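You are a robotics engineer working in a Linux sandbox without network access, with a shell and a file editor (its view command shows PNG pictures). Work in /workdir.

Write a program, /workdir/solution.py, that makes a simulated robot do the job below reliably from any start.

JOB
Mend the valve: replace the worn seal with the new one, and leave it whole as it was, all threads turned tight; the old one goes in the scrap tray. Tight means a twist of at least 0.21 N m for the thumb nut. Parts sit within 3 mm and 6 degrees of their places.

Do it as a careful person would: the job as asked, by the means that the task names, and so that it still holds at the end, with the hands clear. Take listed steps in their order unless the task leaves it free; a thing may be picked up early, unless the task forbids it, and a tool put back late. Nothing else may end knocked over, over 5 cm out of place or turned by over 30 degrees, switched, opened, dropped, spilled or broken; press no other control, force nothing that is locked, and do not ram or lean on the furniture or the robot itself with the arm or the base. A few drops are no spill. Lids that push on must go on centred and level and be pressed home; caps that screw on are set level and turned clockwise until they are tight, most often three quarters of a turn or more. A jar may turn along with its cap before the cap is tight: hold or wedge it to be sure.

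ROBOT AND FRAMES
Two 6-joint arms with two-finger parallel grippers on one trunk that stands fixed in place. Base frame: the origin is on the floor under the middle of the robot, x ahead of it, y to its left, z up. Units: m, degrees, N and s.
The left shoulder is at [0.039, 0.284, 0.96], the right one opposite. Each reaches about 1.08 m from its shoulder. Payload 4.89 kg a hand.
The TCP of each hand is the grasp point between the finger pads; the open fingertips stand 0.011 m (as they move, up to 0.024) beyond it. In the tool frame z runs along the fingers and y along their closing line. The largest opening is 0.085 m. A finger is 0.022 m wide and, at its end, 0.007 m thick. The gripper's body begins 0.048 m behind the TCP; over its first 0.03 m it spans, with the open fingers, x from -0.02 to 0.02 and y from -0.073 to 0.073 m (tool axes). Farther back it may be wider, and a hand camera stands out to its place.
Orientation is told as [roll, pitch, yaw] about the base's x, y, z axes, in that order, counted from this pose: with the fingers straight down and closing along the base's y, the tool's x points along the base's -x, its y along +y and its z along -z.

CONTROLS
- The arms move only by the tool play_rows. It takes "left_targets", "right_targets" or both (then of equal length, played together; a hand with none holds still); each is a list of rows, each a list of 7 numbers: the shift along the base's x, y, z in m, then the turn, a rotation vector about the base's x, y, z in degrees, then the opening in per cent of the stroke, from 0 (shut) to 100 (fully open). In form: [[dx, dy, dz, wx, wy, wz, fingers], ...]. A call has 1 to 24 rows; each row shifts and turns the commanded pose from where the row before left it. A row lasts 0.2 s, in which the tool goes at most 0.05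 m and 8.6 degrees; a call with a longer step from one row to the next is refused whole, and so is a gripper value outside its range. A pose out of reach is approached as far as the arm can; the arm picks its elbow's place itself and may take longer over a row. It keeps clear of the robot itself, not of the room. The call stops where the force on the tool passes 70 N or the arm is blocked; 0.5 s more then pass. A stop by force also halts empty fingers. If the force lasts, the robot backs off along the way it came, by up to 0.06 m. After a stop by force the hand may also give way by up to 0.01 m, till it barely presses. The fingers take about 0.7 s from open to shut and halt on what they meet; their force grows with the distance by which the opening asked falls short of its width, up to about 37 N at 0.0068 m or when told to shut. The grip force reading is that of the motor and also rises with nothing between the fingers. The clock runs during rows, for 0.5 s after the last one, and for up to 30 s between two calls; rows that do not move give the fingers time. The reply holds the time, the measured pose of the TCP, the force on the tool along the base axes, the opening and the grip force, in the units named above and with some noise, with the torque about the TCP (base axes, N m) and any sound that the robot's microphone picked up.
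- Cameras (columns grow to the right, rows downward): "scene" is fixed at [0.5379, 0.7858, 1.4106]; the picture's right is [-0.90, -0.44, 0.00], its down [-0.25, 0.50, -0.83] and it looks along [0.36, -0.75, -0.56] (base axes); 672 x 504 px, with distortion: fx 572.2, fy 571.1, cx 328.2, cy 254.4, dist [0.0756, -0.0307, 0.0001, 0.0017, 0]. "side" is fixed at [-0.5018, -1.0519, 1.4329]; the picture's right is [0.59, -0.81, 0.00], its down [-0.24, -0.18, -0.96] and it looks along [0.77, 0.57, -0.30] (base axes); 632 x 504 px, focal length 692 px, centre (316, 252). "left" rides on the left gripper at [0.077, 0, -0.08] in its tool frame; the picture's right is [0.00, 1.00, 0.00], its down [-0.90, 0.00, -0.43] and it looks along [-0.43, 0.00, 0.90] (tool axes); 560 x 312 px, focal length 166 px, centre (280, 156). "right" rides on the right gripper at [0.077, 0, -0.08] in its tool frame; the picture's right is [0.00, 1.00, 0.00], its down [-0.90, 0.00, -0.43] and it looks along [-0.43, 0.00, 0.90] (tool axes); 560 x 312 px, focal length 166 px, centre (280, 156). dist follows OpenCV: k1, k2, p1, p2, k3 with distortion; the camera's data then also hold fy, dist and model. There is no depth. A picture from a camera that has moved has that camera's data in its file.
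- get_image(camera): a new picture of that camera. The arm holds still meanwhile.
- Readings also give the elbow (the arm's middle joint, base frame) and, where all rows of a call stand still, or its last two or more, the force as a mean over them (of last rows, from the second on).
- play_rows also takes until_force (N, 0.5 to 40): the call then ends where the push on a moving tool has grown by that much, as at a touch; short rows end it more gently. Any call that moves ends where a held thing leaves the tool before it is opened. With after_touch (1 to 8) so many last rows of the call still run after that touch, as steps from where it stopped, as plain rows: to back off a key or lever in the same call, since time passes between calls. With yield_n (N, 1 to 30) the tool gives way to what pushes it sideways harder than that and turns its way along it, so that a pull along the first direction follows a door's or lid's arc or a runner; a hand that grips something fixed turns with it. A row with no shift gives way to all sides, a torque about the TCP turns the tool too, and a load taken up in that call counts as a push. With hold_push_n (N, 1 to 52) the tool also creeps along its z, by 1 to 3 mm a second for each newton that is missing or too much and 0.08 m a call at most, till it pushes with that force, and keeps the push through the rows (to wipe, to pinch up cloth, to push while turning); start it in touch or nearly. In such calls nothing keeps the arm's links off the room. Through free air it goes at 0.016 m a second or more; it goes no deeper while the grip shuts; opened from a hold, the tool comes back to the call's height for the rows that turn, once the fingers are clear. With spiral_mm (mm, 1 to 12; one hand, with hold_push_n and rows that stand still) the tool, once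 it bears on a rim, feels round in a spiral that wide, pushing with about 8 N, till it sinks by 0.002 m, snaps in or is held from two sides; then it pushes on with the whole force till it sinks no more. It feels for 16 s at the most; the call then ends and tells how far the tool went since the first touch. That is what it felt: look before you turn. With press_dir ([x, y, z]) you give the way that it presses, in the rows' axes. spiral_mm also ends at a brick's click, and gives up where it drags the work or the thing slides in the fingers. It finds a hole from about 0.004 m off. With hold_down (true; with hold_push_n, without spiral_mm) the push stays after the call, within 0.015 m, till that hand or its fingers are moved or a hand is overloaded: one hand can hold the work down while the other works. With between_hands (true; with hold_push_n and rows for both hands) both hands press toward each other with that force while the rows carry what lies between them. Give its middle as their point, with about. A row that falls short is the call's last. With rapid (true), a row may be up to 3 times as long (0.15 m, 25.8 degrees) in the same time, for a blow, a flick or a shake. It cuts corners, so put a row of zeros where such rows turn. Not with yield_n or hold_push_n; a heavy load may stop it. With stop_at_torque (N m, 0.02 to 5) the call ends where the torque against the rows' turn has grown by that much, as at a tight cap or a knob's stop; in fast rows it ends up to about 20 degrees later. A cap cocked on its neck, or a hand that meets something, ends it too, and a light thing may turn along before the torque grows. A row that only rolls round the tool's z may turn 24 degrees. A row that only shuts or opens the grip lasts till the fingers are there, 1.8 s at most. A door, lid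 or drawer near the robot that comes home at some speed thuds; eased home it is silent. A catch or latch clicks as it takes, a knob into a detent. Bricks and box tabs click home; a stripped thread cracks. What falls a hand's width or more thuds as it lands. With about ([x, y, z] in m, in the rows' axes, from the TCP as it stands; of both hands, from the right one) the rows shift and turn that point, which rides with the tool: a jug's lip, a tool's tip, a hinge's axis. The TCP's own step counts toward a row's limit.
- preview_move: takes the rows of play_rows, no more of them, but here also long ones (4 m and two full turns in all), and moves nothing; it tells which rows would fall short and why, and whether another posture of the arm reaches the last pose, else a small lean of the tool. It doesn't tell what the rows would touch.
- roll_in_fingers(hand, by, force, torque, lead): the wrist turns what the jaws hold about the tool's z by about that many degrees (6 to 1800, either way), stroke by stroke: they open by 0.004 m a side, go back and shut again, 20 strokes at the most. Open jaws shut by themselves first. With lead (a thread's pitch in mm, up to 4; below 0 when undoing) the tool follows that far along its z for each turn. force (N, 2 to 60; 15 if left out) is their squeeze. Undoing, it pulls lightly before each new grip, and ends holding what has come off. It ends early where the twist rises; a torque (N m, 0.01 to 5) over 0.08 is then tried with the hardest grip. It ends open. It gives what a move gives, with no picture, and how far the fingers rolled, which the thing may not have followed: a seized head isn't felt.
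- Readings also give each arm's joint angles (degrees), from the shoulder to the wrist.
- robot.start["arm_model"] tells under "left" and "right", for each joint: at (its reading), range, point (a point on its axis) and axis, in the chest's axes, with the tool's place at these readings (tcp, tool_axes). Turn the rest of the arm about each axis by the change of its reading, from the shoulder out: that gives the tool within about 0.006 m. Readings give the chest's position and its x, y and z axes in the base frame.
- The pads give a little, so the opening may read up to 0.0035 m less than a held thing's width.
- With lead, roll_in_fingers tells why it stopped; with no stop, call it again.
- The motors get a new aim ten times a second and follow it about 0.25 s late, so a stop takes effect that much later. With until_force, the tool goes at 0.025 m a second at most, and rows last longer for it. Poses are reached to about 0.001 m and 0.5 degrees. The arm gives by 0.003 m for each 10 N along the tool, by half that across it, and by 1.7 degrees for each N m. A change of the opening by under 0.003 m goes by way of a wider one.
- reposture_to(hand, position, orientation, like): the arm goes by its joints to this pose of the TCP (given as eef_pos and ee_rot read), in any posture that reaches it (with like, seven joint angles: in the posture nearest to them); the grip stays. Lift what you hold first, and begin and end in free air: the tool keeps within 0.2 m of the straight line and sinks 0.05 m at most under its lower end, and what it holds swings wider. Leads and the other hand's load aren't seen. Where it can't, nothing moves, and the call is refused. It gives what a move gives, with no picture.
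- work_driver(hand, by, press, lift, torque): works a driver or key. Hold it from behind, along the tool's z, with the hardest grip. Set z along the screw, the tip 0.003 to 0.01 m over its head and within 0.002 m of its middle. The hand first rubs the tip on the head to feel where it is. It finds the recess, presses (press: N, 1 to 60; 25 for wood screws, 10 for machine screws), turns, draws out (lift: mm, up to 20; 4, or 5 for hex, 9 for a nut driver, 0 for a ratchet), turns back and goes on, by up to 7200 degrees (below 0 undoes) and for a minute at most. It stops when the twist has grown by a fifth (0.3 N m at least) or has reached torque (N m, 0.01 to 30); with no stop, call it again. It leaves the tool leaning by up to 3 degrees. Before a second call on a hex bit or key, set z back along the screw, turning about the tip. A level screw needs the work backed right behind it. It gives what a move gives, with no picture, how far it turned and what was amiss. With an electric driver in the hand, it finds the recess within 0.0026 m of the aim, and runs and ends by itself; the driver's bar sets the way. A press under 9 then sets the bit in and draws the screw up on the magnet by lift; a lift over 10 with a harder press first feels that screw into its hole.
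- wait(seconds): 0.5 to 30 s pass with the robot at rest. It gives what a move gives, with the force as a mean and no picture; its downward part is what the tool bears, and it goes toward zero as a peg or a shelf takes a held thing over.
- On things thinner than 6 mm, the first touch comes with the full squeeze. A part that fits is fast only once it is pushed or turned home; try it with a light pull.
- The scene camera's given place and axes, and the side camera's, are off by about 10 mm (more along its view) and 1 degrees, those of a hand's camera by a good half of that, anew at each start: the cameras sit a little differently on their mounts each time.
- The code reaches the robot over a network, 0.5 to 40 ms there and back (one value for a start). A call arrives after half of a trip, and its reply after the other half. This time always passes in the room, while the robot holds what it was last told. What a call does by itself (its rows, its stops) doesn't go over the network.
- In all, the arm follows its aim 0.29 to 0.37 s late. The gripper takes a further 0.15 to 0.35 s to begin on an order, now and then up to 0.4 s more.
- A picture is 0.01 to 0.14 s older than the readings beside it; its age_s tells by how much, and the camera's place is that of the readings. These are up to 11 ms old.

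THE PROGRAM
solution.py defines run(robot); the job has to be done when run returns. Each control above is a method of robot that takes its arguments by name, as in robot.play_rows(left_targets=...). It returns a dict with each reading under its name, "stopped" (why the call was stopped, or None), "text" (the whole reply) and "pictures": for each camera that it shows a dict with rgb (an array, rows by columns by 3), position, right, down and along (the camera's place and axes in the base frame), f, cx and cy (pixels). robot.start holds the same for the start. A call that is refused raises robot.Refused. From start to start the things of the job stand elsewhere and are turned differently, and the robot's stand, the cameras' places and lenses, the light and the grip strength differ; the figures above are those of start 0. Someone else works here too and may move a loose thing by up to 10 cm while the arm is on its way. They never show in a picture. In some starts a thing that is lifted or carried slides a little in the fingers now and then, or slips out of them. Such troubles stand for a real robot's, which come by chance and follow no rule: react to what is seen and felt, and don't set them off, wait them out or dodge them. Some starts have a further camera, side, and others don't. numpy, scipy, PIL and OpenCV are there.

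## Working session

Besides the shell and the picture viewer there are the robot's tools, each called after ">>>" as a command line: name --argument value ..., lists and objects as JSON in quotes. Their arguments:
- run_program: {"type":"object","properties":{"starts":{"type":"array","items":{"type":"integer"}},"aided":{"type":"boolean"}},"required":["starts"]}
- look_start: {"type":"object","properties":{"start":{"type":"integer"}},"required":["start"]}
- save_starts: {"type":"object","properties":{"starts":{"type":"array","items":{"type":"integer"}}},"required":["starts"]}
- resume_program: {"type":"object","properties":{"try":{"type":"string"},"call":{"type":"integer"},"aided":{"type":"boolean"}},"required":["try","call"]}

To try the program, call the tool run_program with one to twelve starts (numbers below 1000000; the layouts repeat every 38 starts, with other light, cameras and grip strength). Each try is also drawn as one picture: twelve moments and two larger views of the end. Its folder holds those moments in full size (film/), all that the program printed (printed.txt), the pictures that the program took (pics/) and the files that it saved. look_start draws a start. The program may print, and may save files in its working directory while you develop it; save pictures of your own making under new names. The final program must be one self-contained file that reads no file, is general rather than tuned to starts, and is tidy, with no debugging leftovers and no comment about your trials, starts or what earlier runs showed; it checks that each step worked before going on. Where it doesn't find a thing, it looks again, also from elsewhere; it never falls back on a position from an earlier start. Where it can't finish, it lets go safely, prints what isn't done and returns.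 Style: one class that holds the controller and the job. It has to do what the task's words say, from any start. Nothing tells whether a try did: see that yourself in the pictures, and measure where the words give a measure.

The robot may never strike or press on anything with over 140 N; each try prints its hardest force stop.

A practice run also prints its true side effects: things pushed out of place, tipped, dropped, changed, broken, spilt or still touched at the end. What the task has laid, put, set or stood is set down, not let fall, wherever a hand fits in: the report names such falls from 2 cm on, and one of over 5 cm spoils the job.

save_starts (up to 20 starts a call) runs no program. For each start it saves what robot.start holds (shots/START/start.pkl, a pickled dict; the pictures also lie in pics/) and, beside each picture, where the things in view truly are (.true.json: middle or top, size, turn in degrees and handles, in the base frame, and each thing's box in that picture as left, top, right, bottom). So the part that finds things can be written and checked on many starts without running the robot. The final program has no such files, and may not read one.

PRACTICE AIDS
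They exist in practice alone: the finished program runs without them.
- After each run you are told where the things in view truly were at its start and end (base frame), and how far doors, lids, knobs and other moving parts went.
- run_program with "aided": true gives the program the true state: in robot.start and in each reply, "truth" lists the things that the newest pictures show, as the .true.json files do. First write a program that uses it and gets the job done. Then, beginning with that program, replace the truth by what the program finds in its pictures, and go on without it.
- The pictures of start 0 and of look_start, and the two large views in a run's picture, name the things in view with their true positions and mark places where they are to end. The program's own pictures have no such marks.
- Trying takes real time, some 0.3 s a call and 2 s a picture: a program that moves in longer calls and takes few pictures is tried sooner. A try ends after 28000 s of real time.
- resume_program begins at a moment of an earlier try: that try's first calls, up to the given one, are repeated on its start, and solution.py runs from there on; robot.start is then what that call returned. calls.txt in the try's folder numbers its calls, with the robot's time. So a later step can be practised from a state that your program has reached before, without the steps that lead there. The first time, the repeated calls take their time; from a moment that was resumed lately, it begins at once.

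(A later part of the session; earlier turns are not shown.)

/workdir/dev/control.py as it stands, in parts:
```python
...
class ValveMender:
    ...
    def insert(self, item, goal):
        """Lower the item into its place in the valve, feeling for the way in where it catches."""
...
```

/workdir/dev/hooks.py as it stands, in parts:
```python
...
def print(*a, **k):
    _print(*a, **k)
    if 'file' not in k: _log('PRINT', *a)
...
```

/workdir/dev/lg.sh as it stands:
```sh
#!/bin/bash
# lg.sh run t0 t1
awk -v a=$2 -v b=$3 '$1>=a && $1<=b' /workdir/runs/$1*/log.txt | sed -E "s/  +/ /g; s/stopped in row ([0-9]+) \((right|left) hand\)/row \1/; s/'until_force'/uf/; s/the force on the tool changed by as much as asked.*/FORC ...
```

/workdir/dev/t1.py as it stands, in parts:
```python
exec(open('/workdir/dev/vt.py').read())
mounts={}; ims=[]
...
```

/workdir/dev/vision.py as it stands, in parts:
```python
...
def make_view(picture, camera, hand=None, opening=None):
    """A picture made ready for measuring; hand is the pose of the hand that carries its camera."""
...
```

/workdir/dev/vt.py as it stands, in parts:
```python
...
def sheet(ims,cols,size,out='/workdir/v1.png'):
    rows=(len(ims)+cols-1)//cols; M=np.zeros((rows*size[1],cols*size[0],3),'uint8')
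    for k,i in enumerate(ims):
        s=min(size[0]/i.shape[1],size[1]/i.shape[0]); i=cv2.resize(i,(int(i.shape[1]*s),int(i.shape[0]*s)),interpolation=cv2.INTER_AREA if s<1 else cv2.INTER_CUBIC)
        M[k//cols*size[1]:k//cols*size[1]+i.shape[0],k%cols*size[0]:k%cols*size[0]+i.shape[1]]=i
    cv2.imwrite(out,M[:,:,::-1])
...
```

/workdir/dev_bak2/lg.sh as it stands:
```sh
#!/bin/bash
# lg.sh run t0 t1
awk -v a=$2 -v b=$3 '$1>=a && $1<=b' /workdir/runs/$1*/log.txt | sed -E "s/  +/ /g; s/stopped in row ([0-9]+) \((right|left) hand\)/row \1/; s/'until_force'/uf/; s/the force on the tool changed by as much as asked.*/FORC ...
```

```bash
cd /workdir && cat dev/vt.py dev/mont.py; dev/lg.sh 015_start2 340 400 230 | head -70
```

```text
import sys,pickle,json,glob,time
sys.path.insert(0,'/workdir/dev')
exec(open('/workdir/dev/vision.py').read())
np.set_printoptions(precision=2,suppress=True,linewidth=200)
CAM=np.eye(4)
def hand_from_cam(p):
    v=dict(camera=camera_of(p))
    M=np.eye(4); M[:3,:3]=Rotation.from_matrix(np.column_stack([[0,1,0],[.9025,0,.4306],[.4306,0,-.9025]])).as_matrix(); M[:3,3]=[-.077,0,.0802]
    return v['camera']@np.linalg.inv(M)
def lv(f,opening=None,mount=None):
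    r=pickle.load(open(f,'rb')); p=list(r['pictures'].values())[0]
    if opening is None: opening=r['reading'][6] if 'reading' in r else 0.085
    v=make_view(p,camera_of(p),hand_from_cam(p),opening); v['rgb']=p['rgb']; v['truth']=r.get('truth')
    if mount is not None: v['camera']=v['camera']@mount
    return v
def draw(v,part,place,sc=3,pad=25,gripper=False):
    idx,tg,n,st=match_edges(v,part,place,v['camera'],1.5)
    px=project(v,apply(place,part['edges'][idx,:3]))
    im=cv2.resize(((v['rgb']/255.)**.75*255).astype('uint8'),None,fx=sc,fy=sc,interpolation=cv2.INTER_CUBIC)
    for a,b,s in zip(px,tg,st):
        good=s>.6 and np.linalg.norm(a-b)<.8
        cv2.circle(im,tuple(np.round(((a+.5)*sc-.5)*4).astype(int).tolist()),4,(0,255,0) if good else (255,0,0),-1,cv2.LINE_AA,2)
    if pad is None or not len(px): return im
    lo=np.maximum(px.min(0)-pad,0).astype(int)*sc; hi=(px.max(0)+pad).astype(int)*sc
    return im[lo[1]:hi[1],lo[0]:hi[0]]
def sheet(ims,cols,size,out='/workdir/v1.png'):
    rows=(len(ims)+cols-1)//cols; M=np.zeros((rows*size[1],cols*size[0],3),'uint8')
    for k,i in enumerate(ims):
        s=min(size[0]/i.shape[1],size[1]/i.shape[0]); i=cv2.resize(i,(int(i.shape[1]*s),int(i.shape[0]*s)),interpolation=cv2.INTER_AREA if s<1 else cv2.INTER_CUBIC)
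        M[k//cols*size[1]:k//cols*size[1]+i.shape[0],k%cols*size[0]:k%cols*size[0]+i.shape[1]]=i
    cv2.imwrite(out,M[:,:,::-1])
def six(T): return np.r_[T[:3,3]*1000,Rotation.from_matrix(T[:3,:3]).as_rotvec(degrees=True)]
def truthV(s):
    c=[t for t in json.load(open(f'/workdir/shots/{s%38}/pics/000_right.true.json'))['things'] if t['name']=='valve cover'][0]['centre']
    return pose(c[0],c[1],.84)
import sys,pickle,numpy as np,cv2
# mont.py out cols scale gamma files...
out,cols,sc,g=sys.argv[1],int(sys.argv[2]),float(sys.argv[3]),float(sys.argv[4])
ims=[]
for f in sys.argv[5:]:
    crop=None
    if ':' in f: f,c=f.split(':'); crop=[int(v) for v in c.split(',')]
    if f.endswith('.pkl'): im=list(pickle.load(open(f,'rb'))['pictures'].values())[0]['rgb']
    else: im=cv2.imread(f)[:,:,::-1]
    if crop: im=im[crop[1]:crop[3],crop[0]:crop[2]]
    im=cv2.resize(np.ascontiguousarray(im),None,fx=sc,fy=sc,interpolation=cv2.INTER_CUBIC)
    im=((im/255.)**g*255).astype('uint8')
    cv2.putText(im,f.split('/')[-1],(4,14),0,0.5,(0,255,0),1)
    ims.append(im)
H=max(i.shape[0] for i in ims);W=max(i.shape[1] for i in ims)
rows=(len(ims)+cols-1)//cols
M=np.zeros((H*rows,W*cols,3),'uint8')
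for k,i in enumerate(ims): M[k//cols*H:k//cols*H+i.shape[0],k%cols*W:k%cols*W+i.shape[1]]=i
cv2.imwrite(out,M[:,:,::-1])
 341.6 play 12 r [-0.4 0.8 135.6 -0.2 0. -0.1] F[0.0,0.7,-0.7] T[-0.02,0.04,0.01] op 35.2/0 
 342.4 play 1 r [-0.1 -0.6 136. -0.1 -0.1 -0.2] F[-0.6,-0.8,0.2] T[-0.04,0.04,-0.01] op 35.2/0 
 342.4 LOOK 26
 342.4 recognise [0.9 -0.6 -23.8 0.2 -0. -4.2] [(0.89,1.0)]
 342.4 spot rotor [0.8 -1.1 -23. 0. 0. -0. ] truth [750. -1. 817.] yaw -1 tilt 0 err [0.9 -0.3 -0.2] [0.66]
 343.7 play 3 r [0.7 -1.7 90.2 0.4 0.1 0.3] F[-1.7,-0.7,0.3] T[-0.04,-0.01,-0.03] op 35.2/0 
 345.5 play 6 {uf: 6} r [0.7 -1.1 60.5 -0.1 -0. 0.3] F[0.4,-0.4,0.7] T[0.06,0.03,0.02] op 35.2/0 
 347.0 play 1 r [0.7 -1. 60.7 -0.1 -0.1 -0.2] F[0.4,0.1,-0.1] T[-0.03,0.01,0.0] op 11.1/39 
 348.8 play 6 {uf: 20} r [0.8 -1.4 89.1 -0.1 -0. 0.3] F[-1.0,-0.1,-1.1] T[-0.02,-0.01,-0.01] op 11.1/39 
 348.8 > set_down rotor 
 349.8 play 2 r [0.8 -2. 158. -0.1 -0. 0.3] F[1.1,-0.4,-1.6] T[-0.04,-0.01,-0.02] op 11.1/39 
 352.1 play 8 r [47.7 -289.3 159.6 0. 0. 0.3] F[-0.6,0.0,-0.9] T[-0.02,0.02,0.02] op 11.1/39 
 352.9 play 1 r [70.6 -289.9 158.6 -0.1 0. -0.2] F[0.4,0.3,-2.1] T[0.01,-0.03,0.0] op 11.1/39 
 354.3 play 4 r [71.5 -290. 23.2 -0.1 -0.1 -0.2] F[0.1,0.1,-0.6] T[0.0,-0.04,0.02] op 11.1/39 
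 354.3 LOOK 27
 354.3 measure_hold rotor held [-0.8 0.2 -83.4 0.2 -0.3 -0. ] [(0.78,1.0)] truth [820. -290. 780.] yaw -1 tilt 0 err [0.7 -0.2 -0.4]
 355.6 play 3 r [71.8 -290.1 -4.1 0.1 0.6 0.3] F[0.1,0.0,-1.7] T[-0.03,-0.01,0.03] op 11.1/39 
 357.6 play 7 {uf: 3} r [71.6 -290.2 -16.4 -0.2 -0.1 0.3] F[0.0,0.2,1.1] T[-0.06,-0.02,-0.02] op 10.8/39 STOP row 7: the force on the tool changed by as much as was asked; the commanded pose now lies on the row's line,as far along
 357.6 > release rotor
 359.0 play 1 r [71.6 -290.2 -16.4 -0.2 -0.1 0.3] F[0.5,0.2,0.2] T[0.02,0.01,-0.01] op 36.2/0 
 360.6 play 5 r [71.2 -289.8 58.3 -0.2 -0.1 0.2] F[0.1,0.0,-0.3] T[-0.01,0.01,-0.01] op 36.2/0 
 360.6 LOOK 28
 360.6 recognise [71.9 -290.2 -100.3 0.1 -0.3 -0.3] [(0.78,1.0)]
 360.6 spot rotor [71.6 -290.3 -100. 0. 0. -0. ] truth [821. -291. 740.] yaw 0 tilt 0 err [0.4 0.5 -0.2] [0.78]
 360.6 > scrap 
 361.9 play 3 r [70.9 -290.5 150.7 -0.2 -0.2 0.2] F[-0.2,-0.7,-0.1] T[0.01,0.02,0.02] op 36.2/0 
 363.0 play 2 r [50.6 -330.4 150. 0.2 0.4 -0.2] F[-0.3,-0.2,1.1] T[0.03,0.03,-0.01] op 36.2/0 
 363.8 play 1 r [50.4 -330.3 150.1 -0.2 -0.3 -0.2] F[-0.2,0.3,0.6] T[0.0,-0.01,-0.03] op 36.2/0 
 363.8 LOOK 29
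 363.8 recognise [246.7 -330.4 -98.3 0.1 -0.4 -0.2] [(0.86,0.78),(0.51,1.0),(0.69,0.79),(0.41,0.91),(0.22,0.94),(0.18,0.55),(0.2,0.82)]
 363.8 > pick worn seal 
 365.4 play 1 r [49.4 -330.5 150. -0.2 -0.3 0.3] F[0.2,0.2,-0.8] T[0.02,0.01,-0.01] op 42.3/0 
 365.4 reaches NO [991.5 -330.9 875.4 0. 0. -0.1]
 367.9 play 9 r [-5.9 -0.1 149.5 -0.1 -14.8 -0.2] F[0.1,0.2,0.1] T[-0.02,-0.02,0.0] op 42.3/0 
 369.0 play 2 r [-5.1 0.7 79. -0. -14.8 -0.2] F[-0.2,-0.1,0.3] T[-0.01,-0.04,0.02] op 42.3/0 
 369.0 LOOK 30
 369.0 recognise [-0.7 -0.7 -26.4 0.1 -0.4 -0.8] [(0.6,0.91)]
 369.0 spot worn seal [0.4 -0.7 -28. 0. 0. -0.9] truth [750. -1. 812.] yaw -1 tilt 0 err [0.5 0.1 -0.2] [0.52]
 370.3 play 3 r [-5.2 -1.4 32.7 0.1 -15.3 -0.7] F[-0.7,0.7,0.1] T[0.0,-0.03,-0.01] op 42.3/0 
 372.1 play 6 {uf: 6} r [-5.2 -0.3 3. -0.1 -14.7 -0.7] F[-0.3,-0.4,0.5] T[-0.04,0.02,0.02] op 42.3/0 
 373.0 play 1 r [-5.4 -0.4 4.2 0. -15.2 -1.2] F[-0.3,0.3,-0.3] T[0.02,-0.01,0.03] op 42.3/0 
 375.0 play 1 r [-5.3 -0.6 4.3 0. -15.2 -1.2] F[-0.7,-0.3,-0.5] T[0.03,-0.01,0.0] op 22.2/39 
 377.0 play 7 {uf: 20} r [-4.5 -0.1 36.9 -0.4 -15. -0.7] F[-0.3,0.1,0.3] T[-0.01,-0.01,-0.01] op 22.2/39 
 377.0 > set_down worn seal 
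 378.1 play 2 r [-4.2 -0.3 107. -0.4 -14.9 -0.7] F[-0.4,-0.6,-0.2] T[0.02,0.03,-0.01] op 22.2/38 
 380.5 play 9 r [49.3 -330.5 107.6 -0.1 -15.1 -0.1] F[-0.4,0.6,-0.6] T[-0.01,-0.01,-0.03] op 22.2/39 
 382.1 play 5 r [236.7 -329.9 107.1 -0.1 -15.1 -0.1] F[0.0,0.9,-0.5] T[0.04,0.01,0.01] op 22.2/39 
 383.6 play 4 r [236.8 -330.5 -22.4 0.4 -15. 0.3] F[-0.8,-0.5,0.1] T[-0.02,0.03,0.0] op 22.2/38 
 383.6 LOOK 31
 383.6 measure_hold worn seal held [-3.4 0.1 -32. -0.2 15. 0.7] [(0.71,0.89)] truth [992. -331. 785.] yaw 1 tilt 0 err [-0.4 0.3 0.6]
 384.9 play 3 r [237.2 -330.6 -46.2 0.3 -15. -0.6] F[1.6,-0.9,7.5] T[-0.03,0.1,-0.02] op 22.2/38 
 386.2 play 9 {uf: 3} r [237.2 -330.8 -49.8 0.3 -15. -0.7] F[-0.6,0.2,1.9] T[-0.02,-0.08,0.03] op 22.2/39 STOP row 4: the force on the tool changed by as much as was asked; the commanded pose now lies on the row's line,as far alon
 386.2 PRINT Trouble: the worn seal does not come to stand.
 386.2 > recover 
 387.9 play 5 r [236.3 -331. 116.2 0.3 -14.8 -0.7] F[0.9,0.3,-0.1] T[0.03,0.03,0.01] op 22.2/39 
 390.3 play 5 r [50.2 -330.3 117.6 0.2 -15. -0.6] F[1.0,0.6,-0.2] T[0.01,0.04,-0.02] op 22.2/39 
 392.4 play 7 r [49.5 -579.6 118. -0.1 -15.2 -1. ] F[-1.1,0.0,-0.3] T[-0.02,-0.05,-0.01] op 22.2/38 
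 394.2 play 2 r [94.5 -581.4 116.7 0.3 -14.9 -0.6] F[0.0,-1.1,0.1] T[-0.03,0.03,0.0] op 22.2/39 
 395.8 play 4 r [94.2 -581.1 -29.2 0.3 -14.9 -0.6] F[-0.2,-0.7,-0.6] T[-0.06,-0.01,0.02] op 22.2/39 
 398.7 play 19 {uf: 3} r [95.1 -580.8 -53.7 0.3 -14.9 -0.6] F[0.8,-0.1,0.2] T[-0.01,-0.05,-0.01] op 22.2/39 STOP row 11: the force on the tool changed by as much as was asked; the commanded pose now lies on the row's line,as far a
 398.7 > release worn seal
 399.9 play 1 r [95.1 -580.8 -53.7 0.3 -14.9 -0.6] F[0.0,-0.3,-0.1] T[-0.01,0.01,-0.02] op 42.7/0 
```

```bash
cd /workdir && cat > dev/pv.py <<'EOF'
import sys,pickle
sys.path.insert(0,'/workdir/dev')
exec(open('/workdir/dev/vt.py').read())
def load(run,n):
    p,cam,hand,op,truth,valve=pickle.load(open(f'/workdir/runs/{run}/v{n:03d}.pkl','rb'))
    p=dict(p,rgb=cv2.imdecode(p['rgb'],1))
    v=make_view(p,cam,hand,op); v.update(rgb=p['rgb'],truth=truth,valve=valve,opening=op)
    return v
def show(items,cols=2,sc=1.6,g=.75,out='/workdir/v1.png'):
    ims=[]
    for run,n in items:
        im=cv2.resize(((load(run,n)['rgb']/255.)**g*255).astype('uint8'),None,fx=sc,fy=sc,interpolation=cv2.INTER_CUBIC)
        cv2.putText(im,f'{run} {n}',(4,14),0,0.5,(0,255,0),1); ims.append(im)
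    sheet(ims,cols,(ims[0].shape[1],ims[0].shape[0]),out)
if __name__=='__main__':
    run=sys.argv[1]; show([(run,int(n)) for n in sys.argv[2:]])
EOF
python - <<'EOF'
import sys; sys.argv=['x']; __name__='x'
exec(open('/workdir/dev/pv.py').read())
import re,glob
for run in sorted(glob.glob('/workdir/runs/015_*'))+['/workdir/runs/014_start0']:
    r=run.split('/')[-1]
    prev=None
    for f in sorted(glob.glob(run+'/v*.pkl')):
        t=pickle.load(open(f,'rb'))[4] or []
        for th in t:
            if 'tray' in th['name'] and th['centre']!=prev:
                prev=th['centre']; print(r,f[-7:-4],th['centre'],th['yaw'])
show([('015_start2',29),('015_start2',31),('015_start1',59),('015_start1',60)])
EOF
```

```text
Traceback (most recent call last):
  File "<stdin>", line 10, in <module>
KeyError: 'centre'
```

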